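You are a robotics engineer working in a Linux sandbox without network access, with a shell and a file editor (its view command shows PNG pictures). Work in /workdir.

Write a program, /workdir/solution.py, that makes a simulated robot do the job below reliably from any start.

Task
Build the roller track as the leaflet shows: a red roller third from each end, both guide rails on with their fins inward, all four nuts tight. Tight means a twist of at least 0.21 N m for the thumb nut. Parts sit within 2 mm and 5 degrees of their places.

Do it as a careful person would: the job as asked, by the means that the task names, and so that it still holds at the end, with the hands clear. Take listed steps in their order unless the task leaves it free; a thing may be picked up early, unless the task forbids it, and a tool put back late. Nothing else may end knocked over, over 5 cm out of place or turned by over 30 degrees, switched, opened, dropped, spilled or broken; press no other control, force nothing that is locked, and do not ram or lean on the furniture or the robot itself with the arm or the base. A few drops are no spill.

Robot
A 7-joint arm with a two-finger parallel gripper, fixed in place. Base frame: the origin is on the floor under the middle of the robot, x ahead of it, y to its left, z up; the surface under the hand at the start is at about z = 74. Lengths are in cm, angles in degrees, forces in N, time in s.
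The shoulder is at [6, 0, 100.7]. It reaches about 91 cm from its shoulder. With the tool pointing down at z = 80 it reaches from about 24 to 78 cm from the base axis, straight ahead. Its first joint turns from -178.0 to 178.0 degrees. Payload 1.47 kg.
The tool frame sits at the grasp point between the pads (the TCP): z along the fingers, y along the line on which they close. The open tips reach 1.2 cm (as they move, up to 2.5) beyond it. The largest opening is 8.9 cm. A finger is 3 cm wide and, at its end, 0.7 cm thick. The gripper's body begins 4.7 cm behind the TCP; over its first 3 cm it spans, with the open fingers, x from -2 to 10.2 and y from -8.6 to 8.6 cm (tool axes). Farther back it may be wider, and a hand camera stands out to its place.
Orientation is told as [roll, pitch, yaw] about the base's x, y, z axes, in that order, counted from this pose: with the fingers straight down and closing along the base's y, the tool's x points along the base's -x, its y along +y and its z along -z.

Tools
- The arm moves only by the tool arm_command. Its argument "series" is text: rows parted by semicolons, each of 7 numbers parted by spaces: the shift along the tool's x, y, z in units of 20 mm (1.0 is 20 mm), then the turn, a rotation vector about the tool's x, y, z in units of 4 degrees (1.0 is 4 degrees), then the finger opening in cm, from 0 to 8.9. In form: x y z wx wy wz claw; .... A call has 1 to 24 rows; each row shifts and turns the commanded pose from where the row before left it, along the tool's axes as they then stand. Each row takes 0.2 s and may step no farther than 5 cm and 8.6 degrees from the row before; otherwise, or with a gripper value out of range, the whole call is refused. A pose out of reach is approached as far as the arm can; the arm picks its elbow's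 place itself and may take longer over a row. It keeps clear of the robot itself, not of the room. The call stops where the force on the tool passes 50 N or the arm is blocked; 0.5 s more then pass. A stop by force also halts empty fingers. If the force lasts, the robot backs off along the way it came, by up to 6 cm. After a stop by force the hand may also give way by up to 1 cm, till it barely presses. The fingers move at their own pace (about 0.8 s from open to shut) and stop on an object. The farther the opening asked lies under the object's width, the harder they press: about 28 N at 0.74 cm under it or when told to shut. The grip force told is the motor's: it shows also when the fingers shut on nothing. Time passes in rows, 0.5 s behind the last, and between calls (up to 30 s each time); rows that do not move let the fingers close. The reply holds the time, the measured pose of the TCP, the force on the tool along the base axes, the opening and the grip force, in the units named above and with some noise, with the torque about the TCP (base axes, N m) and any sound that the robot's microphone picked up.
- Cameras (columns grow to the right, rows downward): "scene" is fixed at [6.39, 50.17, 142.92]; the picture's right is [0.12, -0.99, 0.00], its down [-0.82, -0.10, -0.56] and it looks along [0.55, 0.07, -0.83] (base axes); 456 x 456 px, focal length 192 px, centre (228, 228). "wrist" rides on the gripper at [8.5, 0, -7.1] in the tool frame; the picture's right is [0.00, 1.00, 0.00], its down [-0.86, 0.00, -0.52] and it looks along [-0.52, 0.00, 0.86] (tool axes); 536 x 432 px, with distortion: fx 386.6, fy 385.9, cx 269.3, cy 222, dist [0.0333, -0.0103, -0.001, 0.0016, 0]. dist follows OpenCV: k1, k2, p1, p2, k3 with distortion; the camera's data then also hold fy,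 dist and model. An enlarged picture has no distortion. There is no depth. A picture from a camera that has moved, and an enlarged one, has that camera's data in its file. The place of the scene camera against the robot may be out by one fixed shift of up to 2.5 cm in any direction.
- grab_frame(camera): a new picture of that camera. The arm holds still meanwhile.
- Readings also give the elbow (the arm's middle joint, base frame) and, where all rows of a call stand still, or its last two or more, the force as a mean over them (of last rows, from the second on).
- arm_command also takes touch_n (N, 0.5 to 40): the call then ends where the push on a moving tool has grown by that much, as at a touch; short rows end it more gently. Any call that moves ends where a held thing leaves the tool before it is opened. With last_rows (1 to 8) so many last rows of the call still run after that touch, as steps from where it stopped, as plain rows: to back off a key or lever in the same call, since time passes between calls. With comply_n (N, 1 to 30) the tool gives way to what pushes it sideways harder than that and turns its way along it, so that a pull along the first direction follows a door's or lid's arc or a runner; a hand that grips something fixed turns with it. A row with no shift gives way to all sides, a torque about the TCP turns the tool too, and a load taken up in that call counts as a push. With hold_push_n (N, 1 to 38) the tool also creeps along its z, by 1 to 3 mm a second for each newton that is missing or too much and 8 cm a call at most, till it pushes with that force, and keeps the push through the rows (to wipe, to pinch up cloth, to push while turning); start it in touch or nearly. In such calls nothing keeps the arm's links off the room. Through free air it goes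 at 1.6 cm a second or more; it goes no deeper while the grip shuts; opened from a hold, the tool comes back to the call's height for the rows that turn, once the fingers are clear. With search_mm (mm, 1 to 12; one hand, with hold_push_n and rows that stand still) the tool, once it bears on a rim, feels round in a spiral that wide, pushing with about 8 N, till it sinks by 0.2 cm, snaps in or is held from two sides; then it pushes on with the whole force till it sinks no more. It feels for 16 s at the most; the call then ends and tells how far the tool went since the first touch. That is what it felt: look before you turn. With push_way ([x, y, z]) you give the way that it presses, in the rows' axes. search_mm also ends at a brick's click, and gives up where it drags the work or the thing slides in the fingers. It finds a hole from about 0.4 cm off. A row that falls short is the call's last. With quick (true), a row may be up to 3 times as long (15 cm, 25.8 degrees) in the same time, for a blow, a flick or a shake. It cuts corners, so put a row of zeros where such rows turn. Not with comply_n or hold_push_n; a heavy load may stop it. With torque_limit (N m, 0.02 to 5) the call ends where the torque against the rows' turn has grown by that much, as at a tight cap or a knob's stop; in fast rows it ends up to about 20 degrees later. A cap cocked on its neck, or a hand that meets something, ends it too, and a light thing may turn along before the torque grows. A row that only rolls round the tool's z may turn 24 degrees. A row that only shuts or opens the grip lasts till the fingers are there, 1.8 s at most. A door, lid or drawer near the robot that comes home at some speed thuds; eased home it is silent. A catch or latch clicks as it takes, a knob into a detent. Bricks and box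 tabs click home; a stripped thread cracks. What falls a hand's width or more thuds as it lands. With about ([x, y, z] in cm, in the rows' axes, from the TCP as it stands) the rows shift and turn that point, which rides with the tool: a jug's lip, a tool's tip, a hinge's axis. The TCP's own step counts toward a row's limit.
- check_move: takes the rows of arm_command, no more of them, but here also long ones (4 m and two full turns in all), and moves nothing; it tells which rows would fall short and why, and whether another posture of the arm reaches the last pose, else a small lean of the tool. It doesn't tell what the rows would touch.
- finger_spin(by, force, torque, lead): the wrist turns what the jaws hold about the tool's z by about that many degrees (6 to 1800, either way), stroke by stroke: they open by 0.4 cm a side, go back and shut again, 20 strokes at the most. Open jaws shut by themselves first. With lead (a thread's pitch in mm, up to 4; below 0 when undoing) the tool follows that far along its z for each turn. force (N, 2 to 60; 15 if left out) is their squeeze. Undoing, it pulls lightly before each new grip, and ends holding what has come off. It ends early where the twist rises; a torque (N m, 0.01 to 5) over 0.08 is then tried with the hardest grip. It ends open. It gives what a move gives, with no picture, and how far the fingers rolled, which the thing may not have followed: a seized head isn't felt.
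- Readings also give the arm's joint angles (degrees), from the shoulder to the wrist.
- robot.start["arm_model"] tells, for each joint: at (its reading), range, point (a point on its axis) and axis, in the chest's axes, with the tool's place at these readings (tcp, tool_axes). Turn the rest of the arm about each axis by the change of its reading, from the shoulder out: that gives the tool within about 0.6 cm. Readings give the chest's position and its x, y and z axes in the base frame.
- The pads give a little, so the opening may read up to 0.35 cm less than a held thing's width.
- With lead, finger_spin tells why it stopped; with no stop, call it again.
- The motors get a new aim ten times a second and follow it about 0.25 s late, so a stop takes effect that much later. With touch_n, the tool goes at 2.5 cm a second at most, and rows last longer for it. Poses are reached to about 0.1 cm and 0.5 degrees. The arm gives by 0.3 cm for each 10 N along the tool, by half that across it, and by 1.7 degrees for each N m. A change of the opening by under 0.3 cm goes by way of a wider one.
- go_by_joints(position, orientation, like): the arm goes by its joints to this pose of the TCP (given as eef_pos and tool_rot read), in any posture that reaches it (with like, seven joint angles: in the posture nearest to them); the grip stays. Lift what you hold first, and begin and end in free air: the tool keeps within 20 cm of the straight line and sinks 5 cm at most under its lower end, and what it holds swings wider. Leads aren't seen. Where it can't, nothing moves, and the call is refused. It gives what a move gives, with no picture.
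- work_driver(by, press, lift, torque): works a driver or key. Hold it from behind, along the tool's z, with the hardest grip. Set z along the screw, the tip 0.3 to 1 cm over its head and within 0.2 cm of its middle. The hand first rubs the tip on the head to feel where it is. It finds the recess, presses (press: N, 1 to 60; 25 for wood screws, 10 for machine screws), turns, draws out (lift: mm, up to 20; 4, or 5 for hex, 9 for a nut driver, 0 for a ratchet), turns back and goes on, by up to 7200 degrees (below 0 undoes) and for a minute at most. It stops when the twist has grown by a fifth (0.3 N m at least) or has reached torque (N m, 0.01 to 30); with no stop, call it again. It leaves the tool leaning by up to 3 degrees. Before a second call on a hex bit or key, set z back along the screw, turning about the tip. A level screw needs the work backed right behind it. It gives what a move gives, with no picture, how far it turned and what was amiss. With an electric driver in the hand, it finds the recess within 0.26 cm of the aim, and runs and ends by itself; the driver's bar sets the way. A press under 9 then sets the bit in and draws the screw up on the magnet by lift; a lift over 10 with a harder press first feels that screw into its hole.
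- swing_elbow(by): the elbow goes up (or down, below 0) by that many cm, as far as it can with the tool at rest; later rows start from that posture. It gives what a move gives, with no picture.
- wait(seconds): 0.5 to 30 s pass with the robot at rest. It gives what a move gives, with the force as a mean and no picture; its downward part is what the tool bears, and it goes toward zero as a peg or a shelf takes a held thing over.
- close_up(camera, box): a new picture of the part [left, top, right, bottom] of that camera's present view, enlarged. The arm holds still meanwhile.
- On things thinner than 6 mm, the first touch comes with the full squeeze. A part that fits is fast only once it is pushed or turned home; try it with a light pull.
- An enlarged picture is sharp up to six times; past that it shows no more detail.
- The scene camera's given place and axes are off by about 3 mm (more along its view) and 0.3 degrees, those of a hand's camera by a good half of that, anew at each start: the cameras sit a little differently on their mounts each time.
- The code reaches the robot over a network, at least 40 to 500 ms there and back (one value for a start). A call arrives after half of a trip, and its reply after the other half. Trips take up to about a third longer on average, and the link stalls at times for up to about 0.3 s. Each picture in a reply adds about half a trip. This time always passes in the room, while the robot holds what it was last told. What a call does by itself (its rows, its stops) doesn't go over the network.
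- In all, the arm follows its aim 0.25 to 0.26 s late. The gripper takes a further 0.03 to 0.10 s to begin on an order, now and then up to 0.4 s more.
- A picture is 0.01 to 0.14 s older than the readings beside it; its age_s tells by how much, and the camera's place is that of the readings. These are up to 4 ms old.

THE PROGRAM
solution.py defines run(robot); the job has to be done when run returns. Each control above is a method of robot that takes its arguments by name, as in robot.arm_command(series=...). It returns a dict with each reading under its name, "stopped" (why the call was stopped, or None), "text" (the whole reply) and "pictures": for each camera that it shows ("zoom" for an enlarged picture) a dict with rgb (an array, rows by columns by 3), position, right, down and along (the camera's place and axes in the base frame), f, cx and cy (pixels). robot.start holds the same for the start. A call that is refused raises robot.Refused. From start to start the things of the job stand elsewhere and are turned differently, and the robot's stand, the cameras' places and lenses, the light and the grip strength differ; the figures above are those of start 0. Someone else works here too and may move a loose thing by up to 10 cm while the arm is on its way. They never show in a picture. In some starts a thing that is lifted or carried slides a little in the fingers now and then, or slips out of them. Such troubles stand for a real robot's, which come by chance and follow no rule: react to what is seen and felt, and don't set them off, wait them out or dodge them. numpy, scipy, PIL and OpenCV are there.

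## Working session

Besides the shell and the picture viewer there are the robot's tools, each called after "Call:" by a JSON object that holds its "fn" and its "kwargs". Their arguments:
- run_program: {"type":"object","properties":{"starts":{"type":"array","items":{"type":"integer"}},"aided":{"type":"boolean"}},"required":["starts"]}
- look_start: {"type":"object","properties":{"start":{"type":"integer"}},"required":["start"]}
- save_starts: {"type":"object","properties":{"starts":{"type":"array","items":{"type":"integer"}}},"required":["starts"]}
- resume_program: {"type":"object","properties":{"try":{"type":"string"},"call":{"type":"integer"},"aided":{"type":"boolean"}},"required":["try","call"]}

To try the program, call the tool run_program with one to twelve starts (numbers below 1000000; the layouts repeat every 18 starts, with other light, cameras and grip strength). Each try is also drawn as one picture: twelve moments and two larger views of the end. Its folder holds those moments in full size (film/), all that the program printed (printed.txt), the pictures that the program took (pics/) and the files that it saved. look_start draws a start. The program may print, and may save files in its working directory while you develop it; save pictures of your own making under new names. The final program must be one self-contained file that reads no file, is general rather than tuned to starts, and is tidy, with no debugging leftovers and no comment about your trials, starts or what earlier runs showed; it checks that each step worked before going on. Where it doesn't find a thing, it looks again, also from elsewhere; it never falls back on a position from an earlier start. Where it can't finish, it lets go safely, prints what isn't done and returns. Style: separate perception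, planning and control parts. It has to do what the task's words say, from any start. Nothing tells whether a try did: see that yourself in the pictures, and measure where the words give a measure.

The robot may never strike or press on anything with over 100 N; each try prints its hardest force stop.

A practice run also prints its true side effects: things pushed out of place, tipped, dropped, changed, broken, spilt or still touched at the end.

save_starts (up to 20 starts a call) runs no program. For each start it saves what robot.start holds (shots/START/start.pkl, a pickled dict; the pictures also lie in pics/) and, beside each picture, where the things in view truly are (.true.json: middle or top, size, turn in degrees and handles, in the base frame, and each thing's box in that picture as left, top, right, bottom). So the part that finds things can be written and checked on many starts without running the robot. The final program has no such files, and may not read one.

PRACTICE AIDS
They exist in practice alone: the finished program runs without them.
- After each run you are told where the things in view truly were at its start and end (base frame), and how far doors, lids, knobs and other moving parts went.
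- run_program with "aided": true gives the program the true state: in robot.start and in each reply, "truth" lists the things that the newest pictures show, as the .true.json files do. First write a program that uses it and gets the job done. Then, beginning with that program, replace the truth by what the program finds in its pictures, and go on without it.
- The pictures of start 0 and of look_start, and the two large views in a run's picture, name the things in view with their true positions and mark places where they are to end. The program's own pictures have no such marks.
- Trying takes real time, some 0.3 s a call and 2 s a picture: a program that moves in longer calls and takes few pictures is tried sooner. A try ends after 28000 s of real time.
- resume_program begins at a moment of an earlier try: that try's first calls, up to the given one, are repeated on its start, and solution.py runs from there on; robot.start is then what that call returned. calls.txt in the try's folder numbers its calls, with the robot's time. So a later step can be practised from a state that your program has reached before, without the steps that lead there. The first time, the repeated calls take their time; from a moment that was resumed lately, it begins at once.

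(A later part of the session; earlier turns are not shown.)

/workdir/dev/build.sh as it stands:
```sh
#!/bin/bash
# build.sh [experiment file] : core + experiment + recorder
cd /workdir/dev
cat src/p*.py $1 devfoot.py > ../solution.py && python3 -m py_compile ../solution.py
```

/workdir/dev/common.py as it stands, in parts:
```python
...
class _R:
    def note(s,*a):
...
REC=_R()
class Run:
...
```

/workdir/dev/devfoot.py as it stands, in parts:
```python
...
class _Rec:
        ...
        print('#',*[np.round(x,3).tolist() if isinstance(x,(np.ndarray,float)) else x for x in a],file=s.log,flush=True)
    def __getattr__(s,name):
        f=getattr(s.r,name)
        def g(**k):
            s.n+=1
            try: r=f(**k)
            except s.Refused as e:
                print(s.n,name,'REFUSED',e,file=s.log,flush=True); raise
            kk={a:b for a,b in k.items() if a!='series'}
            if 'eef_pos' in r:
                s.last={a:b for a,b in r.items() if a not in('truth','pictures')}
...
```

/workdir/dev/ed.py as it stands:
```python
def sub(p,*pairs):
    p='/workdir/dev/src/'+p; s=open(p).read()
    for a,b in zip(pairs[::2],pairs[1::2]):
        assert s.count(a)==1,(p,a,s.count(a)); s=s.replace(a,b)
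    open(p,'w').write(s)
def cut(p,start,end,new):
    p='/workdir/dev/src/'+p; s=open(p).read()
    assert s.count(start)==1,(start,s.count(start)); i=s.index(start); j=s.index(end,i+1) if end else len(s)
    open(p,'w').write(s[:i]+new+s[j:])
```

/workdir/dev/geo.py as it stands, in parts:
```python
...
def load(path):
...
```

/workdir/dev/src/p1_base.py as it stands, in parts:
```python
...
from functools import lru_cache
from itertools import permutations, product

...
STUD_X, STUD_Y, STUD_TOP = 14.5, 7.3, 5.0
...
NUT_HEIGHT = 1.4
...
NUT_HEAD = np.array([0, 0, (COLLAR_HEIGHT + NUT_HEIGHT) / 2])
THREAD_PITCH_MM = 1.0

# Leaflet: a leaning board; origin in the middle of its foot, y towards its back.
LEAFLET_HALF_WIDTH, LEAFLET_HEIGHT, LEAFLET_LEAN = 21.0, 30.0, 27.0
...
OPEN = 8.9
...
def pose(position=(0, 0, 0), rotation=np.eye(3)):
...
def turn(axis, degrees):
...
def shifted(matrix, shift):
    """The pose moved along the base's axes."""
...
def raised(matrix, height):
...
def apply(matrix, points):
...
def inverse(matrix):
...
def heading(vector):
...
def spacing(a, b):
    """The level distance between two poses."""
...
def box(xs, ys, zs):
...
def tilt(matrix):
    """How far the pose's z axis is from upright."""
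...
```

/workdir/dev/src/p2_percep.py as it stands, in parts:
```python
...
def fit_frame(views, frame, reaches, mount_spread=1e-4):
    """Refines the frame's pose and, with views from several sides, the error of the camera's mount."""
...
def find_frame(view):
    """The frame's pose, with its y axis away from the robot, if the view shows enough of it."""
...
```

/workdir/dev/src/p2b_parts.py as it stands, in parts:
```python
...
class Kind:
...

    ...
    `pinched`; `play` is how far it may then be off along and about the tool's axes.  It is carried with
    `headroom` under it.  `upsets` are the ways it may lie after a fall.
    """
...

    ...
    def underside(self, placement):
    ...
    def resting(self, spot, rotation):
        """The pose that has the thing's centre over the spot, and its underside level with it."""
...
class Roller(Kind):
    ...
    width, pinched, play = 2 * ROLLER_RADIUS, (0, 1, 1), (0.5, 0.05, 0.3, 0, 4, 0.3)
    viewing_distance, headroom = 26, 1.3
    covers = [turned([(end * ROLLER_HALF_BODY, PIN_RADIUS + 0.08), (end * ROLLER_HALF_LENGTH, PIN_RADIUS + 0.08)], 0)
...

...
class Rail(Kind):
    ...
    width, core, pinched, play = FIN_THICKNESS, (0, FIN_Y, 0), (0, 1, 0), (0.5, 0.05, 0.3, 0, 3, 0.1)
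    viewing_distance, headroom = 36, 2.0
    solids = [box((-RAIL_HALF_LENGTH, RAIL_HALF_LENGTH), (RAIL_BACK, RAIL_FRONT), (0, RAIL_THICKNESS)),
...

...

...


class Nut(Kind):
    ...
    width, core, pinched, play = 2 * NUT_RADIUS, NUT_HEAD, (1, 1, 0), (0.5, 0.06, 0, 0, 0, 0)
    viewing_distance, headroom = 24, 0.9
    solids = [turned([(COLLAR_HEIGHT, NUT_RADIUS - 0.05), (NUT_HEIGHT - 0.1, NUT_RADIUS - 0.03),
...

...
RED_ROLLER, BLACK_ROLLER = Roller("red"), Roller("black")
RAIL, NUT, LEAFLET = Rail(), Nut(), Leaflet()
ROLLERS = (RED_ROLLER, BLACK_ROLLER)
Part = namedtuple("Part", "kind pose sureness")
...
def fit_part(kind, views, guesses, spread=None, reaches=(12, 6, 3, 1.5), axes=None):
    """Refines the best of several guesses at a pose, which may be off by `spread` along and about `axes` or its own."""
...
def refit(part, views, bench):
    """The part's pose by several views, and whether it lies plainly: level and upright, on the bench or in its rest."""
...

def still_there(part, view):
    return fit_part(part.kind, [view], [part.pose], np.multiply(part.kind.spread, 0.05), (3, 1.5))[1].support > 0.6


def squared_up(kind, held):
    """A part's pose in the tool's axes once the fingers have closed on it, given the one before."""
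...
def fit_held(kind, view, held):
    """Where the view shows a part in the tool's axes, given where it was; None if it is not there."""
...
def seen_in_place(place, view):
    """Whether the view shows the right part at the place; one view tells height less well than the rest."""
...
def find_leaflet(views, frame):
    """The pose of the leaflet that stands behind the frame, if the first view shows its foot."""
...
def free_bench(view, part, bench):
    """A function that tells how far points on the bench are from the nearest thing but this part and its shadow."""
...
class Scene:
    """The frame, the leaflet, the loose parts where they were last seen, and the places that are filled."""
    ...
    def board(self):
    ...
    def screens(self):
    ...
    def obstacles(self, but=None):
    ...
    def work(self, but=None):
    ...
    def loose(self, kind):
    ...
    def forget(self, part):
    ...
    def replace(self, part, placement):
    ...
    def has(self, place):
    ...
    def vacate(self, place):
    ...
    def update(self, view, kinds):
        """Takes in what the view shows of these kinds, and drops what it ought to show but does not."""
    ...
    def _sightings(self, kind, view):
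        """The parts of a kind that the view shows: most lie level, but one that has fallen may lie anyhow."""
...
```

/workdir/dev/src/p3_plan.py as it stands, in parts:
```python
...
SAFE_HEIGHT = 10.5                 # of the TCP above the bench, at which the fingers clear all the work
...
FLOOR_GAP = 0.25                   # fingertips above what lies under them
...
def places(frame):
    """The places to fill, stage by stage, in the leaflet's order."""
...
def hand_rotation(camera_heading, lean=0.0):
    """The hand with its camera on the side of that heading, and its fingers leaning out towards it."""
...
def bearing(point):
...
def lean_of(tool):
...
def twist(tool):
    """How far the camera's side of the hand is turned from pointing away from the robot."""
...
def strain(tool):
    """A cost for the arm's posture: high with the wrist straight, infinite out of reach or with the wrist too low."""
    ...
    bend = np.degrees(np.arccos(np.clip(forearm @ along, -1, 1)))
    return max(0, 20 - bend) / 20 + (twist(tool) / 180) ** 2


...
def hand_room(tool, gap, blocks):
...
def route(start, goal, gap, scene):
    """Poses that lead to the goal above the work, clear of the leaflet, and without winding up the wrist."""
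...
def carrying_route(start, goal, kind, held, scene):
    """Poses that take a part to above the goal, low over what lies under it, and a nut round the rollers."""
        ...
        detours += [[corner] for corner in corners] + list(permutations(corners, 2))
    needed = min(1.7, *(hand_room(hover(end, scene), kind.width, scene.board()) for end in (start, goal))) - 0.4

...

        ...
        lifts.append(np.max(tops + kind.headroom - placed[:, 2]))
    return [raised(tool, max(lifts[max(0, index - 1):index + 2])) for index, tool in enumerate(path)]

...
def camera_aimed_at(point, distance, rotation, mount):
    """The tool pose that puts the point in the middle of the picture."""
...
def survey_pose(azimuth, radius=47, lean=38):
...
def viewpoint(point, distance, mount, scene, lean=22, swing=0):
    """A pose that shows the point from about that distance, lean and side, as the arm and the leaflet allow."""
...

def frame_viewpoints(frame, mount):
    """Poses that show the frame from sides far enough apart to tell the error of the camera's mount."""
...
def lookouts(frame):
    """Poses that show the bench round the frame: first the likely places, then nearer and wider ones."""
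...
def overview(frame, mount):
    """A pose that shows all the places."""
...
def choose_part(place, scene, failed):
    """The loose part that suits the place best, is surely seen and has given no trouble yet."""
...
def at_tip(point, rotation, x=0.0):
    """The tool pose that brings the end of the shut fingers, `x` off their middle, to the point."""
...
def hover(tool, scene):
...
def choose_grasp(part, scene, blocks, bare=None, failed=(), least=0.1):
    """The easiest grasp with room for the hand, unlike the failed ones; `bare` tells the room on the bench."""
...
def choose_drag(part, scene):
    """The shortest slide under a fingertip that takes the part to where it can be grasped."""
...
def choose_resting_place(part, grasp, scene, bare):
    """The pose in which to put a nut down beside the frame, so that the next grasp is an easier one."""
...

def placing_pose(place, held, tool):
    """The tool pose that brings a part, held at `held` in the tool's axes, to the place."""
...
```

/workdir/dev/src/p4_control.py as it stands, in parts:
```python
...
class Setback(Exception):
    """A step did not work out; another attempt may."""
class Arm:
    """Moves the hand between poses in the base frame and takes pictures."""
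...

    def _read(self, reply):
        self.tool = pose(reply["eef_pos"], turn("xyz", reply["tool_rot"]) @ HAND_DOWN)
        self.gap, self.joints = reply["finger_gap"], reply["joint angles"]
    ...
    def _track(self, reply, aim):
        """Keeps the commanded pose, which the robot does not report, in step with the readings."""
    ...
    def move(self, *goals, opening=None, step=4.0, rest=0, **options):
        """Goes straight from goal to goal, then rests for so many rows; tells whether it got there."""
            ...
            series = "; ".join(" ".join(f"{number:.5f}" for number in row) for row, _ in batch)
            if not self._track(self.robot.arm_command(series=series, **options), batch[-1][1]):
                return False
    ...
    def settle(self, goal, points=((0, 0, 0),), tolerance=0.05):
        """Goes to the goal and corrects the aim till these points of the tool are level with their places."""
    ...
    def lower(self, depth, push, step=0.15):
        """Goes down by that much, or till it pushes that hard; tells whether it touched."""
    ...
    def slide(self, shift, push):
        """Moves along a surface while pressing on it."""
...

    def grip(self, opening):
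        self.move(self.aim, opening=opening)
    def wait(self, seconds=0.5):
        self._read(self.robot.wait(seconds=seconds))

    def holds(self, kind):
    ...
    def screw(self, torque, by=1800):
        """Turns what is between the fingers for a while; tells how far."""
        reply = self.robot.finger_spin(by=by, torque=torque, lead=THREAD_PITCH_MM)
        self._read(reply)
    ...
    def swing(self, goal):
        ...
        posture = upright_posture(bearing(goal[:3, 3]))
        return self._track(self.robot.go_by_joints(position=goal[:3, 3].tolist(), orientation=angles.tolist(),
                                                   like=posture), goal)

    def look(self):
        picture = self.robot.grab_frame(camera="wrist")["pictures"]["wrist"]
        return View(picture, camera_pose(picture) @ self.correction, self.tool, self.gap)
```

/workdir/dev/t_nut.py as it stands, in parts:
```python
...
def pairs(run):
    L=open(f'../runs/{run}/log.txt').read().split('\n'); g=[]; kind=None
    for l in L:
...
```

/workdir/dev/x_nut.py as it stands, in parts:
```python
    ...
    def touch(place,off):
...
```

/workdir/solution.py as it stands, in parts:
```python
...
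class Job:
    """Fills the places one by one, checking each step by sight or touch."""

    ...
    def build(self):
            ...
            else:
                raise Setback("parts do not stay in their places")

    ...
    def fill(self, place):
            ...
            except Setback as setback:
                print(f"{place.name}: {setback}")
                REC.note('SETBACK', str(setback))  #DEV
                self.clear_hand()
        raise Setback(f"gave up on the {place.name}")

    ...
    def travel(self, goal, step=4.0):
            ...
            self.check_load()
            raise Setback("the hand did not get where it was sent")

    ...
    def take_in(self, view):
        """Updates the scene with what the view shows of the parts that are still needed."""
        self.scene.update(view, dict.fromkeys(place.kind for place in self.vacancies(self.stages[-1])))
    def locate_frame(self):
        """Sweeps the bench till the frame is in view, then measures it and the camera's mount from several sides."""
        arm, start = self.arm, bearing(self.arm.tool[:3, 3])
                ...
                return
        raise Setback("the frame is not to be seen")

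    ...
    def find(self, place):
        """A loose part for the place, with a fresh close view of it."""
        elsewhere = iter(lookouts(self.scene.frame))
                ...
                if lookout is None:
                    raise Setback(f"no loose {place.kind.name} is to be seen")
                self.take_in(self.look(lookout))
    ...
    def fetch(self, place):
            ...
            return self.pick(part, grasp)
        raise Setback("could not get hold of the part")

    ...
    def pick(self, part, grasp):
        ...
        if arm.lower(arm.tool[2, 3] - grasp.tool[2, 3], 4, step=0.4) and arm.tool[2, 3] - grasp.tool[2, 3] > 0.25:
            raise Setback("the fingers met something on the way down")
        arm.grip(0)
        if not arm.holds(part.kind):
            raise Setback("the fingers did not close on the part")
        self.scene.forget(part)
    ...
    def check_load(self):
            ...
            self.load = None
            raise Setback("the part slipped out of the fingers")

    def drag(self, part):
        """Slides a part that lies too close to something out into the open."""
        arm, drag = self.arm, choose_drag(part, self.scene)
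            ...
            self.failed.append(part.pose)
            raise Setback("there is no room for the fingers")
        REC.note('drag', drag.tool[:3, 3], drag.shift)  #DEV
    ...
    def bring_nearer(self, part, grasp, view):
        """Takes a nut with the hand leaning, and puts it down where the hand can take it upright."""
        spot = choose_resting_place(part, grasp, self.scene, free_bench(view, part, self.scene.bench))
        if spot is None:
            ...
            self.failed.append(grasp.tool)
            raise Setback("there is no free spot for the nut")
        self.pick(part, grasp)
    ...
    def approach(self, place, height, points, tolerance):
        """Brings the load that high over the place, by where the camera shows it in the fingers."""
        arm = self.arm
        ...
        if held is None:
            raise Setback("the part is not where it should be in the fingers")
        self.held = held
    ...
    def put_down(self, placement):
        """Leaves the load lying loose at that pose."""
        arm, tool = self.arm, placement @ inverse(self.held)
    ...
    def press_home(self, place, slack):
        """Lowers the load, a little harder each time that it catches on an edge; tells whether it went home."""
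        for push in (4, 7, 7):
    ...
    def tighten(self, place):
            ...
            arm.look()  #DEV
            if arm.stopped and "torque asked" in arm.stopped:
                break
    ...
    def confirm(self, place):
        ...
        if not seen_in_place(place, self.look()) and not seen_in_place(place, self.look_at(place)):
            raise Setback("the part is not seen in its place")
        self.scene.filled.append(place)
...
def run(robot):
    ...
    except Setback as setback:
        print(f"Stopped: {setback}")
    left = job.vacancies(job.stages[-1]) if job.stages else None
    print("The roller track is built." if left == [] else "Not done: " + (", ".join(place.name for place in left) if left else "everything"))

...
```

```bash
cd /workdir/dev; cat > t1.py <<'E'
exec(open('ed.py').read())
sub('p3_plan.py','''    return max(0, 20 - bend) / 20 + (twist(tool) / 180) ** 2''',
'''    return max(0, 20 - bend) / 20 + (twist(tool) / 180) ** 2 + max(0, lean_of(tool) - 45) * max(0, 65 - abs(twist(tool))) / 400''')
sub('p4_control.py',
'''    def _read(self, reply):
''','''    def _call(self, name, **arguments):
        try:
            return getattr(self.robot, name)(**arguments)
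        except self.robot.Refused as refusal:
            raise Setback(f"the robot refused a move: {refusal}") from None

    def _read(self, reply):
''',
'''self.robot.arm_command(series=series, **options)''','''self._call("arm_command", series=series, **options)''',
'''    def grip(self, opening):''','''    def feel_in(self):
        """Feels round for the hole, pressing down; tells whether the load sank into it."""
        self.move(self.aim, rest=1, hold_push_n=8, search_mm=5)
        self.aim = self.tool.copy()
        return "sank" in (self.stopped or "")

    def grip(self, opening):''',
'''self._read(self.robot.wait(seconds=seconds))''','''self._read(self._call("wait", seconds=seconds))''',
'''self.robot.finger_spin(by=by, torque=torque, lead=THREAD_PITCH_MM)''','''self._call("finger_spin", by=by, torque=torque, lead=np.copysign(THREAD_PITCH_MM, by))''',
'''        return self._track(self.robot.go_by_joints(position=goal[:3, 3].tolist(), orientation=angles.tolist(),
                                                   like=posture), goal)''',
'''        try:
            reply = self._call("go_by_joints", position=goal[:3, 3].tolist(), orientation=angles.tolist(), like=posture)
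        except Setback:
            return self.move(goal)
        return self._track(reply, goal)''',
'''self.robot.grab_frame(camera="wrist")''','''self._call("grab_frame", camera="wrist")''')
E
python3 t1.py; cat > src/p5_job.py <<'E'


# =============================================================================
# The job
# =============================================================================

ATTEMPTS = 8                       # for each place
TORQUES = (0.3, 0.3, 0.3, 0.26, 0.23)      # N m, by spell of turning; the last ones suit a grip that slips early


class Job:
    """Fills the places one by one, checking each step by sight or touch."""

    def __init__(self, robot):
        self.arm = Arm(robot)
        self.scene, self.stages = None, []
        self.load = None           # the part in the hand, where it was taken from
        self.held = None           # its pose in the tool's axes
        self.failed = []           # grasps that did not work

    def build(self):
        self.locate_frame()
        self.survey()
        for stage in self.stages:
            for _ in range(3):
                for place in self.vacancies(stage):
                    self.fill(place)
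                self.review(stage)
                if not self.vacancies(stage):
                    break
            else:
                raise Setback("parts do not stay in their places")
        self.review(self.all_places())

    def all_places(self):
        return [place for stage in self.stages for place in stage]

    def vacancies(self, among):
        return [place for place in among if not self.scene.has(place)]

    def fill(self, place):
        for attempt in range(ATTEMPTS):
            try:
                REC.note('=====', place.name, attempt)  #DEV
                if attempt:
                    self.take_in(self.look_at(place))
                self.fetch(place)
                if place.kind is NUT:
                    self.seat_nut(place)
                else:
                    self.seat(place)
                self.confirm(place)
                return
            except Setback as setback:
                print(f"{place.name}: {setback}")
                REC.note('SETBACK', str(setback))  #DEV
                self.clear_hand()
        raise Setback(f"gave up on the {place.name}")

    # ---- Moving and looking

    def travel(self, goal):
        if not self.arm.move(*route(self.arm.aim, goal, self.arm.gap, self.scene), rest=2):
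            raise Setback("the hand did not get where it was sent")

    def raise_elbow(self):
        """Brings the elbow back up if it has wandered to one side, or the forearm back if it has rolled over."""
        if abs(self.arm.joints[2]) > 40 or abs(self.arm.joints[4]) > 100:
            above = overview(self.scene.frame, self.arm.mount)
            self.arm.move(*route(self.arm.aim, above, self.arm.gap, self.scene))
            self.arm.swing(above)

    def look(self, goal=None):
        if goal is not None:
            self.arm.opening = OPEN
            self.travel(goal)
        view = self.arm.look()
        view.screens = self.scene.screens()
        return view

    def look_at(self, thing):
        kind = thing.kind
        return self.look(viewpoint(apply(thing.pose, kind.centre), kind.viewing_distance, self.arm.mount, self.scene))

    def take_in(self, view):
        """Updates the scene with what the view shows of the parts that are still needed."""
        self.scene.update(view, dict.fromkeys(place.kind for place in self.vacancies(self.all_places())))

    def locate_frame(self):
        """Sweeps the bench till the frame is in view, then measures it and the camera's mount from several sides."""
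        arm, start = self.arm, bearing(self.arm.tool[:3, 3])
        for azimuth in sorted(range(-90, 121, 30), key=lambda azimuth: abs(azimuth - start)):
            arm.swing(survey_pose(azimuth))
            arm.wait()
            frame = find_frame(arm.look())
            if frame is None:
                continue
            self.scene, views = Scene(frame), []
            for tool in frame_viewpoints(frame, arm.mount):
                arm.move(*route(arm.aim, tool, arm.gap, self.scene), rest=2)
                views.append(arm.look())
            frame, correction, fit = fit_frame(views, frame, (10, 5, 2, 1.5), 0.25)
            REC.note('frame', frame[:3, 3], heading(frame[:, 0]), fit.values, fit.support)  #DEV
            if fit.support > 0.7:
                self.scene, self.stages, arm.correction = Scene(frame), places(frame), correction
                _pk.dump((frame, correction), open('cal.pkl', 'wb'))  #DEV
                return
        raise Setback("the frame is not to be seen")

    def survey(self):
        views = [self.look(tool) for tool in lookouts(self.scene.frame)[:3]]
        self.scene.leaflet = find_leaflet(views, self.scene.frame)
        for view in views:
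            view.screens = self.scene.screens()
            self.take_in(view)
        REC.note('leaflet', None if self.scene.leaflet is None else self.scene.leaflet[:3, 3], [(p.kind.name, p.pose[:3, 3].round(1).tolist(), round(float(p.sureness), 2)) for p in self.scene.parts])  #DEV

    def review(self, among):
        """Looks these places over, and counts as vacant those whose part is not seen there."""
        view = self.look(overview(self.scene.frame, self.arm.mount))
        for place in among:
            if not seen_in_place(place, view) and not seen_in_place(place, self.look_at(place)):
                self.scene.vacate(place)

    def find(self, place):
        """A loose part for the place, with a fresh close view of it."""
        elsewhere = iter(lookouts(self.scene.frame) + [overview(self.scene.frame, self.arm.mount)])
        for _ in range(40):
            hint = choose_part(place, self.scene, self.failed)
            if hint is None:
                lookout = next(elsewhere, None)
                if lookout is None:
                    break
                self.take_in(self.look(lookout))
                continue
            self.scene.forget(hint)
            view, known = self.look_at(hint), list(self.scene.parts)
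            self.take_in(view)
            fresh = [part for part in self.scene.loose(place.kind) if not any(part is old for old in known)]
            REC.note('hint', hint.pose[:3, 3], float(hint.sureness), [(p.pose[:3, 3].round(1).tolist(), round(float(p.sureness), 2)) for p in fresh])  #DEV
            part = min(fresh, key=lambda part: spacing(part.pose, hint.pose), default=None)
            if part is not None and spacing(part.pose, hint.pose) < 1.5:
                if part.sureness > 0.55:
                    return part, view
                self.scene.forget(part)
        raise Setback(f"no loose {place.kind.name} is to be seen")

    def measure(self, part, view):
        """The part as further views show it, from more sides if it lies oddly; None if it is no longer there."""
        grasp, views = self.plan_grasp(part, view), [view]
        if grasp is not None:
            views.append(self.look(hover(grasp.tool, self.scene)))
        placement, plain = refit(part, views, self.scene.bench)
        if not plain and still_there(part._replace(pose=placement), views[-1], 0.4):
            views += [self.look(tool) for tool in side_viewpoints(part, self.arm.mount, self.scene)]
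            placement, _ = refit(part, views, self.scene.bench)
        part = self.scene.replace(part, placement)
        if still_there(part, views[-1], 0.6):
            return part
        REC.note('moved')  #DEV
        self.scene.forget(part)
        self.take_in(views[-1])
        return None

    # ---- Taking hold

    def fetch(self, place):
        """Ends with a part for the place in the hand, or with a nut that already sits on the place's stud."""
        for _ in range(7):
            self.raise_elbow()
            part, view = self.find(place)
            part = self.measure(part, view)
            if part is None:
                continue
            if on_stud(part, place):
                return self.scene.forget(part)
            grasp = self.plan_grasp(part, view)
            if grasp is None:
                self.drag(part)
            elif grasp.release is not None:
                self.reposition(part, grasp, view)
            else:
                return self.pick(part, grasp)
        raise Setback("could not get hold of the part")

    def plan_grasp(self, part, view):
        bench = self.scene.bench
        bare = free_bench(view, part, bench) if part.kind.underside(part.pose) < bench + 0.3 else None
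        return choose_grasp(part, self.scene, self.scene.obstacles(but=part), bare, self.failed)

    def pick(self, part, grasp):
        arm = self.arm
        REC.note('grasp', grasp.tool[:3, 3], 'tw', twist(grasp.tool), 'lean', lean_of(grasp.tool), grasp.opening, grasp.cost, grasp.release)  #DEV
        self.failed.append(grasp.tool)
        arm.opening = grasp.opening
        self.travel(hover(grasp.tool, self.scene))
        arm.settle(raised(grasp.tool, 2.0), tolerance=0.07 if part.kind is NUT else 0.12)
        if arm.lower(arm.tool[2, 3] - grasp.tool[2, 3], 4, step=0.4) and arm.tool[2, 3] - grasp.tool[2, 3] > 0.25:
            raise Setback("the fingers met something on the way down")
        arm.grip(0)
        if not arm.holds(part.kind):
            raise Setback("the fingers did not close on the part")
        self.scene.forget(part)
        self.load, self.held = part, squared_up(part.kind, inverse(arm.tool) @ part.pose)
        self.failed.pop()

    def check_load(self):
        """Notes where to look for the load if it is no longer between the fingers."""
        if self.load is not None and not self.arm.holds(self.load.kind):
            kind, last = self.load.kind, self.arm.tool @ self.held
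            self.load = None
            spot = np.r_[apply(last, kind.centre)[:2], self.scene.bench]
            self.scene.parts.append(Part(kind, kind.resting(spot, turn("z", heading(last[:3, 0]))), 1.0))
            raise Setback("the part slipped out of the fingers")

    def drag(self, part):
        """Slides a part that lies too close to something out into the open."""
        arm, drag = self.arm, choose_drag(part, self.scene)
        if drag is None:
            self.failed.append(part.pose)
            raise Setback("there is no room for the fingers")
        REC.note('drag', drag.tool[:3, 3], drag.shift)  #DEV
        arm.opening = 0
        self.travel(hover(drag.tool, self.scene))
        arm.settle(raised(drag.tool, 2.0), tolerance=0.1)
        if arm.lower(2.4, 3, step=0.2) and arm.tool[2, 3] - drag.tool[2, 3] < 0.3:
            arm.slide(drag.shift, 6)
            self.scene.replace(part, shifted(part.pose, drag.shift))
        arm.move(hover(arm.aim, self.scene), step=1.5)

    def reposition(self, part, grasp, view):
        """Puts a nut that is far away or not upright down again, nearer or turned towards upright."""
        bench, middle = self.scene.bench, bearing(self.scene.frame[:3, 3])
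        views = chain([view], (self.look(tool) for tool in margin_viewpoints(self.scene.frame, self.arm.mount)))
        for view in views:
            placement = choose_resting_place(part, grasp, self.scene, free_bench(view, part, bench))
            if placement is not None:
                self.pick(part, grasp)
                return self.put_down(placement @ inverse(part.pose) @ grasp.tool @ self.held)
        self.failed.append(grasp.tool)
        raise Setback("there is no free spot for the nut")

    # ---- Putting down

    def carry(self, goal):
        """Takes the load to above the tool pose `goal`."""
        arm = self.arm
        path = carrying_route(arm.aim, goal, self.load.kind, self.held, self.scene)
        REC.hook(self, path)  #DEV
        arrived = arm.move(*path, step=2.1, rest=2)
        self.check_load()
        if not arrived:
            raise Setback("the part did not get where it was sent")

    def approach(self, place, height, points, tolerance):
        """Brings the load that high over the place, by where the camera shows it in the fingers."""
        arm = self.arm
        self.carry(placing_pose(place, self.held, arm.tool))
        held = fit_held(place.kind, arm.look(), self.held)
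        if held is None:
            arm.wait()
            self.check_load()
            raise Setback("the part is not where it should be in the fingers")
        self.held = held
        goal = raised(placing_pose(place, held, arm.tool), height)
        if spacing(goal, arm.aim) > 0.5:
            self.carry(goal)
        arm.settle(goal, apply(held, points), tolerance)
        self.check_load()
        REC.note('miss', apply(inverse(place.pose), apply(arm.tool @ held, points)))  #DEV

    def height_over(self, place):
        return (self.arm.tool @ self.held)[2, 3] - place.pose[2, 3]

    def let_go(self):
        self.arm.grip(self.load.kind.width + 2 * self.load.kind.leeway)
        self.load = None
        self.arm.move(hover(self.arm.aim, self.scene), step=1.5)

    def put_down(self, placement):
        """Leaves the load lying loose at that pose."""
        arm, tool = self.arm, placement @ inverse(self.held)
        self.carry(tool)
        arm.settle(raised(tool, 1.2), tolerance=0.15)
        arm.lower(1.7, 3)
        self.check_load()
        self.scene.parts.append(self.load._replace(pose=placement))
        self.let_go()

    def press_home(self, place, slack):
        """Lowers the load, a little harder each time that it catches on an edge; tells whether it went home."""
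        for push in (4, 7, 7):
            self.arm.lower(self.height_over(place) + 0.3, push)
            self.check_load()
            REC.note('height', self.height_over(place), apply(inverse(place.pose), apply(self.arm.tool @ self.held, place.kind.ends))[[0, -1]])  #DEV
            if self.height_over(place) < slack:
                return True
        return False

    def seat(self, place):
        """Puts a roller into its slots, or a rail over its studs."""
        if place.kind is RAIL:
            height, points, tolerance, slack = 1.9, box((-STUD_X, STUD_X), (0,), (0,)), 0.07, 0.45
        else:
            height, points, tolerance, slack = 1.4, place.kind.ends, 0.08, 0.35
        for _ in range(3):
            self.approach(place, height, points, tolerance)
            if self.press_home(place, slack):
                return self.let_go()
        raise Setback("the part does not go home")

    def seat_nut(self, place):
        """Sets the nut on its stud, unless it is there already, and screws it down."""
        arm = self.arm
        if self.load is None:
            arm.opening = NUT.width + 1.4
            tool = at_tip(apply(place.pose, (0, 0, ON_STUD + FLOOR_GAP)), hand_rotation(bearing(place.pose[:3, 3])))
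            self.travel(hover(tool, self.scene))
            arm.settle(raised(tool, 2.0), tolerance=0.07)
            if arm.lower(2.0, 3, step=0.3):
                raise Setback("the fingers met something on the way down")
        else:
            self.start_nut(place)
        self.tighten(place)

    def start_nut(self, place):
        """Lowers the nut till the stud's tip is in its hole, and leaves the hand in line with the stud."""
        arm = self.arm
        for _ in range(3):
            self.approach(place, 1.3, [(0, 0, 0)], 0.05)
            touched = arm.lower(self.height_over(place) - 0.2, 3, step=0.1)
            self.check_load()
            REC.note('height', self.height_over(place), apply(inverse(place.pose), (arm.tool @ self.held)[:3, 3]))  #DEV
            if touched and (abs(self.height_over(place) - ON_STUD) < 0.13 or arm.feel_in()):
                self.check_load()
                REC.note('height', self.height_over(place), apply(inverse(place.pose), (arm.tool @ self.held)[:3, 3]))  #DEV
                if self.height_over(place) > 0.35 and spacing(arm.tool @ self.held, place.pose) < 0.55:
                    break
        else:
            raise Setback("the nut does not go onto its stud")
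        self.load = None
        if spacing(arm.tool, place.pose) > 0.25:
            arm.grip(NUT.width + 1.2)
            self.centre_on(place)

    def centre_on(self, place):
        tool = self.arm.tool
        self.arm.move(pose((*place.pose[:2, 3], tool[2, 3]), hand_rotation(heading(tool[:3, 0]))))

    def tighten(self, place):
        """Turns the nut till the twist rises, then feels whether it is down on the rail."""
        arm = self.arm
        for torque in TORQUES:
            arm.screw(torque)
            if arm.stopped:
                break
            self.centre_on(place)
        if "torque asked" not in (arm.stopped or ""):
            raise Setback(f"the nut did not get tight: {arm.stopped or 'it goes on turning'}")
        top = at_tip(apply(place.pose, (0, 0, NUT_HEIGHT)), hand_rotation(heading(arm.tool[:3, 0])))
        arm.move(raised(top, 1.5), step=1.0)
        arm.grip(0)
        touched = arm.lower(2.0, 3)
        excess = arm.tool[2, 3] - top[2, 3]
        REC.note('nut top', excess, touched)  #DEV
        arm.move(hover(arm.aim, self.scene), step=1.5)
        if not touched or excess > 0.25:
            raise Setback("the nut is not down on the rail")

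    def confirm(self, place):
        self.arm.grip(OPEN)
        if not seen_in_place(place, self.look()) and not seen_in_place(place, self.look_at(place)):
            raise Setback("the part is not seen in its place")
        self.scene.filled.append(place)

    def clear_hand(self):
        """Puts back what the hand holds, and lifts the hand clear of the work."""
        arm = self.arm
        if self.load is not None:
            try:
                self.put_down(self.load.pose)
            except Setback as setback:
                print(f"{setback} while it was being put back")
        if self.load is not None:
            arm.lower(arm.tool[2, 3] - self.scene.bench, 3, step=0.4)
            self.let_go()
        if self.scene is not None and arm.tool[2, 3] < self.scene.bench + SAFE_HEIGHT - 0.5:
            if arm.opening == 0:
                arm.grip(min(OPEN, arm.gap + 0.6))
            arm.move(hover(arm.aim, self.scene), step=1.5)

    def report(self):
        if not self.stages:
            return "Not done: nothing has been built."
        left = [place.name for place in self.vacancies(self.all_places())]
        return f"Not done: {', '.join(left)}." if left else "The roller track is built."


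def run(robot):
    job = Job(robot)
    for step in (job.build, job.clear_hand):
        try:
            step()
        except Setback as setback:
            print(f"Stopped: {setback}")
    print(job.report())
E
cat > t1.py <<'E'
exec(open('ed.py').read())
sub('p1_base.py','from itertools import permutations','from itertools import chain, permutations',
'''THREAD_PITCH_MM = 1.0
''','''THREAD_PITCH_MM = 1.0
ON_STUD = 0.66                     # how high above its place a nut is with the stud's tip in its hole
''')
sub('p5_job.py','''        bench, middle = self.scene.bench, bearing(self.scene.frame[:3, 3])
''','','free_bench(view, part, bench))','free_bench(view, part, self.scene.bench))')
sub('p2b_parts.py','''def still_there(part, view):
    return fit_part(part.kind, [view], [part.pose], np.multiply(part.kind.spread, 0.05), (3, 1.5))[1].support > 0.6''',
'''def still_there(part, view, least):
    return fit_part(part.kind, [view], [part.pose], np.multiply(part.kind.spread, 0.05), (3, 1.5))[1].support > least''',
'viewing_distance, headroom = 26, 1.3','viewing_distance, headroom, leeway = 26, 1.3, 0.25',
'viewing_distance, headroom = 36, 2.0','viewing_distance, headroom, leeway = 36, 2.0, 0.4',
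'viewing_distance, headroom = 24, 0.9','viewing_distance, headroom, leeway = 24, 0.9, 0.4',
'''    `headroom` under it.  `upsets`''','''    `headroom` under it, and let go with `leeway` on each side.  `upsets`''')
sub('p3_plan.py','''def frame_viewpoints(''','''def side_viewpoints(part, mount, scene):
    """Two poses that show a part closely from sides as far apart as the arm and the leaflet allow."""
    middle, tools = apply(part.pose, part.kind.centre), []
    for side in (-1, 1):
        options = (camera_aimed_at(middle, 0.7 * part.kind.viewing_distance, hand_rotation(bearing(middle) + side * swing, lean), mount)
                   for lean, swing in product((0, 20, 40, 55), (80, 55, 30)))
        tools += [tool for tool in options if strain(tool) < np.inf and hand_room(tool, OPEN, scene.obstacles()) > 1][:1]
    return tools


def margin_viewpoints(frame, mount):
    """Poses that show the bench behind the frame and in front of it."""
    return [camera_aimed_at(apply(frame, (0, y, 0)), 38, hand_rotation(heading(frame[:3, 1]), lean), mount)
            for y, lean in ((12, 30), (-8, 15))]


def frame_viewpoints(''','''def placing_pose(''','''def on_stud(part, place):
    return part.kind is NUT and tilt(part.pose) < 20 and spacing(part.pose, place.pose) < 0.4


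def placing_pose(''')
s=open('devfoot.py').read()
s=s.replace("    def __getattr__(s,name):","    def hook(s,job,path):\n        if 'HOOK' in globals(): HOOK(job,path)\n    def __getattr__(s,name):",1)
open('devfoot.py','w').write(s)
E
python3 t1.py; cat > t2.py <<'E'
from common import *
K={k.name:k for k in (RED_ROLLER,BLACK_ROLLER,RAIL,NUT)}
for i in eval(sys.argv[1]):
    f,l,parts=pickle.load(open(f'survey/scene{i}.pkl','rb')); S=Scene(f); S.leaflet=l
    S.parts=[Part(K[n],p,s) for n,p,s in parts if s>.85 or n=='rail' and s>.62]
    for place in sum(places(f),[]):
        t0=time.time(); p=choose_part(place,S,[]); g=choose_grasp(p,S,S.obstacles(but=p)); S.forget(p)
        if g is None: print('nograsp'); continue
        held=inverse(g.tool)@p.pose; goal=placing_pose(place,held,g.tool)
        path=carrying_route(g.tool,goal,p.kind,held,S); S.filled.append(place)
        print(place.name,len(path),np.array([p.kind.underside(t@held)-74 for t in path]).round(1),[apply(inverse(f),t[:3,3])[:2].round().tolist() for t in path[::4]] if p.kind is NUT else '',round(time.time()-t0,1))
E
python3 t2.py '[1]'
```

```text
red roller in slot 3 9 [3.7 4.9 6.3 6.3 6.3 6.3 4.9 4.9 4.9]  0.1
red roller in slot 8 11 [3.7 3.7 3.7 4.9 6.3 6.3 6.3 6.3 6.3 4.9 4.9]  0.1
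black roller in slot 5 13 [3.7 3.7 4.9 6.3 6.3 6.3 6.3 6.3 4.9 4.9 4.9 4.9 4.9]  0.1
black roller in slot 6 16 [3.7 3.7 3.7 3.7 4.9 6.3 6.3 6.3 6.3 6.3 4.9 4.9 4.9 4.9 4.9 4.9]  0.1
black roller in slot 4 18 [3.7 3.7 3.7 3.7 3.7 4.9 6.3 6.3 6.3 6.3 4.9 4.9 4.9 4.9 4.9 4.9 4.9 4.9]  0.1
black roller in slot 7 19 [3.7 3.7 3.7 3.7 3.7 3.7 4.9 6.3 6.3 6.3 6.3 4.9 4.9 4.9 4.9 4.9 4.9 4.9 4.9]  0.1
black roller in slot 2 14 [3.7 3.7 3.7 3.7 3.7 3.7 3.7 3.7 6.3 6.3 6.3 6.3 6.3 4.9]  0.1
black roller in slot 9 13 [3.7 3.7 3.7 3.7 3.7 3.7 3.7 6.3 6.3 6.3 6.3 6.3 4.9]  0.1
black roller in slot 1 25 [3.7 3.7 3.7 3.7 3.7 3.7 3.7 3.7 4.9 6.3 6.3 6.3 6.3 6.3 4.9 4.9 4.9 4.9 4.9 4.9 4.9 4.9 4.9 4.9 4.9]  0.1
black roller in slot 10 15 [3.7 3.7 3.7 3.7 3.7 3.7 3.7 3.7 3.7 3.7 4.9 6.3 6.3 6.3 6.3]  0.1
near guide rail 14 [4.4 4.4 4.4 5.6 7.  7.  7.  7.  7.  5.5 5.6 7.  7.  7. ]  0.1
far guide rail 5 [4.4 5.6 7.  7.  7. ]  0.0
near left nut 7 [3.3 3.3 4.9 6.5 6.8 6.8 6.8] [[-7.0, -15.0], [-12.0, -10.0]] 0.2
near right nut 11 [3.3 3.3 3.4 3.4 3.4 3.4 3.3 4.9 6.5 6.8 6.8] [[22.0, 11.0], [19.0, 3.0], [16.0, -4.0]] 0.2
far left nut 35 [3.4 3.4 3.4 3.4 3.5 3.5 3.5 3.5 3.6 3.6 3.6 3.6 3.7 3.7 3.7 3.7 3.8 3.8 3.8 4.8 5.5 6.2 6.2 6.2 5.8 3.9 4.  4.  4.8 4.8 4.8 4.8 5.4 6.6 6.6] [[-34.0, 24.0], [-31.0, 17.0], [-28.0, 10.0], [-25.0, 3.0], [-22.0, -5.0], [-19.0, -11.0], [-19.0, -3.0], [-19.0, 5.0], [-18.0, 11.0]] 0.4
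far right nut 15 [3.3 3.3 3.4 3.4 3.4 3.4 3.4 3.4 3.4 3.5 3.5 4.7 5.9 6.3 6.3] [[41.0, 13.0], [34.0, 12.0], [26.0, 11.0], [19.0, 9.0]] 0.2
```

```bash
cd /workdir/dev; cat > t1.py <<'E'
exec(open('ed.py').read())
sub('p3_plan.py','hand_room(hover(end, scene), kind.width, scene.board()) for end in (start, goal))) - 0.4','hand_room(raised(end, 3), kind.width, scene.board()) for end in (start, goal))) - 0.4',
'''    return [raised(tool, max(lifts[max(0, index - 1):index + 2])) for index, tool in enumerate(path)]''',
'''    path = [raised(tool, max(lifts[max(0, index - 1):index + 2])) for index, tool in enumerate(path)]
    return path[:1] + path''')
sub('p5_job.py','''        if not plain and still_there(part._replace(pose=placement), views[-1], 0.4):''','''        if not plain:''',
'still_there(part, views[-1], 0.6)','still_there(part, views[-1])')
sub('p2b_parts.py','still_there(part, view, least)','still_there(part, view)','[1].support > least','[1].support > 0.6')
E
python3 t1.py; cat > t2.py <<'E'
from common import *
import ast
def pairs(run):
    L=open(f'../runs/{run}/log.txt').read().split('\n'); g=[]; kind=None
    for l in L:
        if ' grab_frame' in l: g.append(int(l.split()[0]))
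        if l.startswith('# ====='): kind=NUT if 'nut' in l else RAIL if 'rail' in l else RED_ROLLER if 'red' in l else BLACK_ROLLER
        if l.startswith('# refit'): yield kind,g[-2:],np.array(ast.literal_eval(l[8:l.index(']')+1]))
for run in sys.argv[1:]:
    R=Run(run)
    for kind,ns,p in pairs(run):
        V=[R.view(n) for n in ns]; t0=time.time()
        P=min(R.scene._sightings(kind,V[0]),key=lambda q:np.linalg.norm(q.pose[:2,3]-p[:2]))
        q,plain=refit(P,V,R.scene.bench); P=P._replace(pose=q)
        g=choose_grasp(P,R.scene,R.scene.obstacles(),free_bench(V[0],P,R.scene.bench) if kind not in ROLLERS else None)
        print('   ',ns,round(P.sureness,2),plain,round(tilt(q)),still_there(P,V[1]),None if g is None else (round(twist(g.tool)),round(lean_of(g.tool)),round(g.cost,2),g.release),len(side_viewpoints(P,inverse(V[0].tool)@V[0].camera,R.scene)),round(time.time()-t0,1))
E
python3 t2.py 015_start1; ./build.sh
```

```text
# refit [26.21, 29.495, 74.031] nut [(0, np.float64(0.0), np.float64(0.98), np.float64(1.17)), (180, np.float64(0.44), np.float64(0.91), np.float64(1.02))]
    [24, 26] 1.0 True 0 True (0, 0, np.float64(0.0), None) 2 0.5
# refit [36.285, 76.731, 74.056] nut [(0, np.float64(0.03), np.float64(1.0), np.float64(1.13)), (180, np.float64(0.7), np.float64(0.92), np.float64(1.01))]
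    [35, 37] 1.0 True 0 True (30, 40, np.float64(8.21), 40) 2 0.5
# refit [31.501, 64.681, 74.01] nut [(0, np.float64(-0.02), np.float64(0.95), np.float64(1.14)), (180, np.float64(0.43), np.float64(0.94), np.float64(1.06))]
    [51, 53] 1.0 True 0 True (-50, 0, np.float64(0.15), None) 2 1.7
# refit [65.137, 27.436, 74.084] nut [(0, np.float64(0.06), np.float64(1.0), np.float64(1.25)), (180, np.float64(0.47), np.float64(0.95), np.float64(1.1))]
    [108, 110] 1.0 True 0 True (0, 0, np.float64(0.0), None) 2 1.6
# refit [80.505, 15.73, 73.944] nut [(0, np.float64(-0.08), np.float64(1.0), np.float64(1.2)), (180, np.float64(0.41), np.float64(0.96), np.float64(1.12))]
    [132, 134] 1.0 True 0 True (0, 15, np.float64(4.88), 15) 2 1.0
# refit [73.178, 17.966, 74.068] nut [(0, np.float64(0.04), np.float64(0.95), np.float64(1.09)), (180, np.float64(0.46), np.float64(0.92), np.float64(1.02))]
    [146, 148] 1.0 True 0 True (30, 0, np.float64(0.06), None) 2 1.6
# refit [24.336, 35.273, 75.453] nut [(180, np.float64(0.02), np.float64(0.98), np.float64(1.13)), (0, np.float64(-0.43), np.float64(1.0), np.float64(0.99))]
    [178, 180] 1.0 False 180 True (-72, 60, np.float64(25.77), -20) 2 1.0
# refit [24.196, 35.148, 75.476] nut [(180, np.float64(0.05), np.float64(0.98), np.float64(1.13)), (0, np.float64(-0.39), np.float64(0.97), np.float64(0.98))]
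    [202, 204] 1.0 False 180 True (-72, 60, np.float64(25.77), -20) 2 1.0
```

Call:
{"fn": "run_program", "kwargs": {"starts": [0,1,9,17]}}

```text
start 0: the program ran to its end; ended at 1292 s after 385 calls; force stops 0; side effects: none; picture: runs/016_start0/film.png
truly, at the start (base frame, cm): roller middle [10.1, 53.7, 75.6], turned -27.0 degrees; roller middle [13.1, 52.2, 75.6], turned -27.0 degrees; brake roller middle [21.9, 47.7, 75.6], turned -27.0 degrees; roller middle [16.0, 50.7, 75.6], turned -27.0 degrees; roller middle [18.9, 49.2, 75.6], turned -27.0 degrees; roller middle [50.1, 17.9, 75.6], turned -32.0 degrees; roller middle [52.8, 16.2, 75.6], turned -32.0 degrees; brake roller middle [47.3, 19.7, 75.6], turned -32.0 degrees; roller middle [55.6, 14.4, 75.6], turned -32.0 degrees; roller middle [58.4, 12.6, 75.6], turned -32.0 degrees; guide rail middle [46.2, 47.3, 75.1], turned -44.0 degrees; guide rail middle [49.8, 51.8, 75.1], turned 138.0 degrees; thumb nut middle [26.7, 62.8, 74.7], turned 122.0 degrees; thumb nut middle [33.8, 66.9, 74.7], turned -25.0 degrees; thumb nut middle [62.4, 35.5, 74.7], turned -168.0 degrees; thumb nut middle [74.4, 34.2, 74.7], turned -82.0 degrees
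truly, at the end (base frame, cm): roller middle [30.5, 47.1, 76.8], turned -45.0 degrees; roller middle [32.4, 45.2, 76.8], turned -45.0 degrees; brake roller middle [34.2, 43.3, 76.8], turned -45.0 degrees; roller middle [36.0, 41.5, 76.8], turned -45.0 degrees; roller middle [39.7, 37.9, 76.8], turned -45.0 degrees; roller middle [37.8, 39.7, 76.8], turned -45.0 degrees; roller middle [41.5, 36.0, 76.8], turned -45.0 degrees; brake roller middle [43.4, 34.2, 76.8], turned -45.0 degrees; roller middle [45.2, 32.4, 76.8], turned -45.0 degrees; roller middle [47.0, 30.6, 76.8], turned -45.0 degrees; guide rail middle [43.7, 43.6, 78.7], turned -45.0 degrees; guide rail middle [33.8, 33.9, 78.7], turned 135.0 degrees; thumb nut middle [23.3, 43.8, 78.8], turned 86.0 degrees; thumb nut middle [33.6, 54.2, 78.8], turned 36.0 degrees; thumb nut middle [43.8, 23.3, 78.8], turned 165.0 degrees; thumb nut middle [54.2, 33.7, 78.8], turned -102.0 degrees
Not done: far guide rail.

start 1: the program ran to its end; ended at 1321 s after 387 calls; force stops 0; side effects: none; picture: runs/016_start1/film.png
truly, at the start (base frame, cm): roller middle [18.6, 59.2, 75.6], turned -40.0 degrees; roller middle [21.1, 57.1, 75.6], turned -40.0 degrees; brake roller middle [28.7, 50.7, 75.6], turned -40.0 degrees; roller middle [23.6, 55.0, 75.6], turned -40.0 degrees; roller middle [26.2, 52.9, 75.6], turned -40.0 degrees; roller middle [61.6, 14.1, 75.6], turned -36.0 degrees; roller middle [64.2, 12.2, 75.6], turned -36.0 degrees; brake roller middle [58.9, 16.0, 75.6], turned -36.0 degrees; roller middle [66.8, 10.3, 75.6], turned -36.0 degrees; roller middle [69.6, 8.3, 75.6], turned -36.0 degrees; guide rail middle [51.6, 45.2, 75.1], turned -45.0 degrees; guide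 rail middle [54.9, 47.9, 75.1], turned 135.0 degrees; thumb nut middle [26.2, 29.5, 74.7], turned -85.0 degrees; thumb nut middle [36.3, 76.7, 74.7], turned -13.0 degrees; thumb nut middle [65.1, 27.4, 74.7], turned -33.0 degrees; thumb nut middle [80.5, 15.7, 74.7], turned -18.0 degrees
truly, at the end (base frame, cm): roller middle [34.0, 43.4, 76.8], turned -45.0 degrees; roller middle [35.9, 41.7, 76.8], turned -45.0 degrees; brake roller middle [37.6, 39.8, 76.8], turned -45.0 degrees; roller middle [39.5, 38.0, 76.8], turned -45.0 degrees; roller middle [41.4, 36.1, 76.8], turned -45.0 degrees; roller middle [43.2, 34.3, 76.8], turned -45.0 degrees; roller middle [45.1, 32.5, 76.8], turned -45.0 degrees; brake roller middle [46.9, 30.7, 76.8], turned -45.0 degrees; roller middle [48.7, 28.8, 76.8], turned -45.0 degrees; roller middle [50.6, 27.0, 76.8], turned -45.0 degrees; guide rail middle [47.2, 40.1, 78.7], turned -45.0 degrees; guide rail middle [37.4, 30.2, 78.7], turned 135.0 degrees; thumb nut middle [26.9, 40.3, 78.8], turned -112.0 degrees; thumb nut middle [37.2, 50.6, 78.8], turned 2.0 degrees; thumb nut middle [47.4, 19.8, 78.8], turned -58.0 degrees; thumb nut middle [57.7, 30.1, 78.8], turned -29.0 degrees
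Not done: far guide rail.

start 9: the program ran to its end; ended at 1298 s after 400 calls; force stops 0; side effects: none; picture: runs/016_start9/film.png
truly, at the start (base frame, cm): roller middle [9.0, 49.8, 75.6], turned -45.0 degrees; roller middle [11.3, 47.5, 75.6], turned -45.0 degrees; brake roller middle [18.4, 40.6, 75.6], turned -45.0 degrees; roller middle [13.7, 45.2, 75.6], turned -45.0 degrees; roller middle [16.0, 42.9, 75.6], turned -45.0 degrees; roller middle [52.2, 11.1, 75.6], turned -48.0 degrees; roller middle [54.4, 8.7, 75.6], turned -48.0 degrees; brake roller middle [50.0, 13.6, 75.6], turned -48.0 degrees; roller middle [56.6, 6.3, 75.6], turned -48.0 degrees; roller middle [58.8, 3.7, 75.6], turned -48.0 degrees; guide rail middle [50.0, 34.3, 75.1], turned -49.0 degrees; guide rail middle [53.0, 45.8, 75.1], turned 125.0 degrees; thumb nut middle [28.7, 56.4, 74.7], turned 24.0 degrees; thumb nut middle [24.4, 51.5, 74.7], turned 177.0 degrees; thumb nut middle [68.1, 31.8, 74.7], turned -123.0 degrees; thumb nut middle [73.0, 13.0, 74.7], turned 76.0 degrees
truly, at the end (base frame, cm): roller middle [30.5, 40.0, 76.8], turned -45.0 degrees; roller middle [32.3, 38.1, 76.8], turned -45.0 degrees; brake roller middle [34.2, 36.2, 76.8], turned -45.0 degrees; roller middle [41.5, 28.9, 76.8], turned -45.0 degrees; roller middle [39.7, 30.8, 76.8], turned -45.0 degrees; roller middle [37.8, 32.6, 76.8], turned -45.0 degrees; roller middle [36.0, 34.5, 76.8], turned -45.0 degrees; brake roller middle [43.3, 27.1, 76.8], turned -45.0 degrees; roller middle [45.1, 25.3, 76.8], turned -45.0 degrees; roller middle [47.0, 23.4, 76.8], turned -45.0 degrees; guide rail middle [43.7, 36.6, 78.7], turned -45.0 degrees; guide rail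 middle [33.8, 26.8, 78.7], turned 135.0 degrees; thumb nut middle [33.6, 47.1, 78.8], turned -19.0 degrees; thumb nut middle [23.3, 36.8, 78.8], turned 138.0 degrees; thumb nut middle [43.8, 16.3, 78.8], turned -160.0 degrees; thumb nut middle [54.2, 26.6, 78.8], turned 80.0 degrees
far right nut: the part slipped out of the fingers
Not done: near guide rail, far guide rail.

start 17: the program ran to its end; ended at 1973 s after 626 calls; force stops 0; side effects: none; picture: runs/016_start17/film.png
truly, at the start (base frame, cm): roller middle [17.1, 54.5, 75.6], turned -52.0 degrees; roller middle [19.1, 51.9, 75.6], turned -52.0 degrees; brake roller middle [25.2, 44.1, 75.6], turned -52.0 degrees; roller middle [21.1, 49.3, 75.6], turned -52.0 degrees; roller middle [23.2, 46.7, 75.6], turned -52.0 degrees; roller middle [63.2, 19.3, 75.6], turned -53.0 degrees; roller middle [65.1, 16.7, 75.6], turned -53.0 degrees; brake roller middle [61.2, 22.0, 75.6], turned -53.0 degrees; roller middle [67.1, 14.1, 75.6], turned -53.0 degrees; roller middle [69.1, 11.4, 75.6], turned -53.0 degrees; guide rail middle [50.6, 47.3, 75.1], turned -46.0 degrees; guide rail middle [54.9, 52.5, 75.1], turned 137.0 degrees; thumb nut middle [32.2, 31.5, 74.7], turned -45.0 degrees; thumb nut middle [36.2, 67.7, 74.7], turned 61.0 degrees; thumb nut middle [68.3, 37.5, 74.7], turned -86.0 degrees
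truly, at the end (base frame, cm): roller middle [37.5, 47.0, 76.8], turned -45.0 degrees; roller middle [39.4, 45.2, 76.8], turned -45.0 degrees; brake roller middle [41.2, 43.4, 76.8], turned -45.0 degrees; roller middle [43.1, 41.6, 76.8], turned -45.0 degrees; roller middle [45.0, 39.7, 76.8], turned -45.0 degrees; roller middle [46.8, 37.9, 76.8], turned -45.0 degrees; roller middle [48.6, 36.1, 76.8], turned -45.0 degrees; brake roller middle [50.4, 34.1, 76.8], turned -45.0 degrees; roller middle [52.2, 32.3, 76.8], turned -45.0 degrees; roller middle [54.1, 30.5, 76.8], turned -45.0 degrees; guide rail middle [50.8, 43.7, 78.7], turned -45.0 degrees; guide rail middle [40.9, 33.8, 78.7], turned 135.0 degrees; thumb nut middle [30.4, 43.8, 78.8], turned -70.0 degrees; thumb nut middle [40.7, 54.2, 78.8], turned 39.0 degrees; thumb nut middle [50.9, 23.3, 78.8], turned -81.0 degrees; thumb nut middle [61.2, 33.7, 78.8], turned -163.0 degrees
far guide rail: could not get hold of the part
Not done: far guide rail.
```

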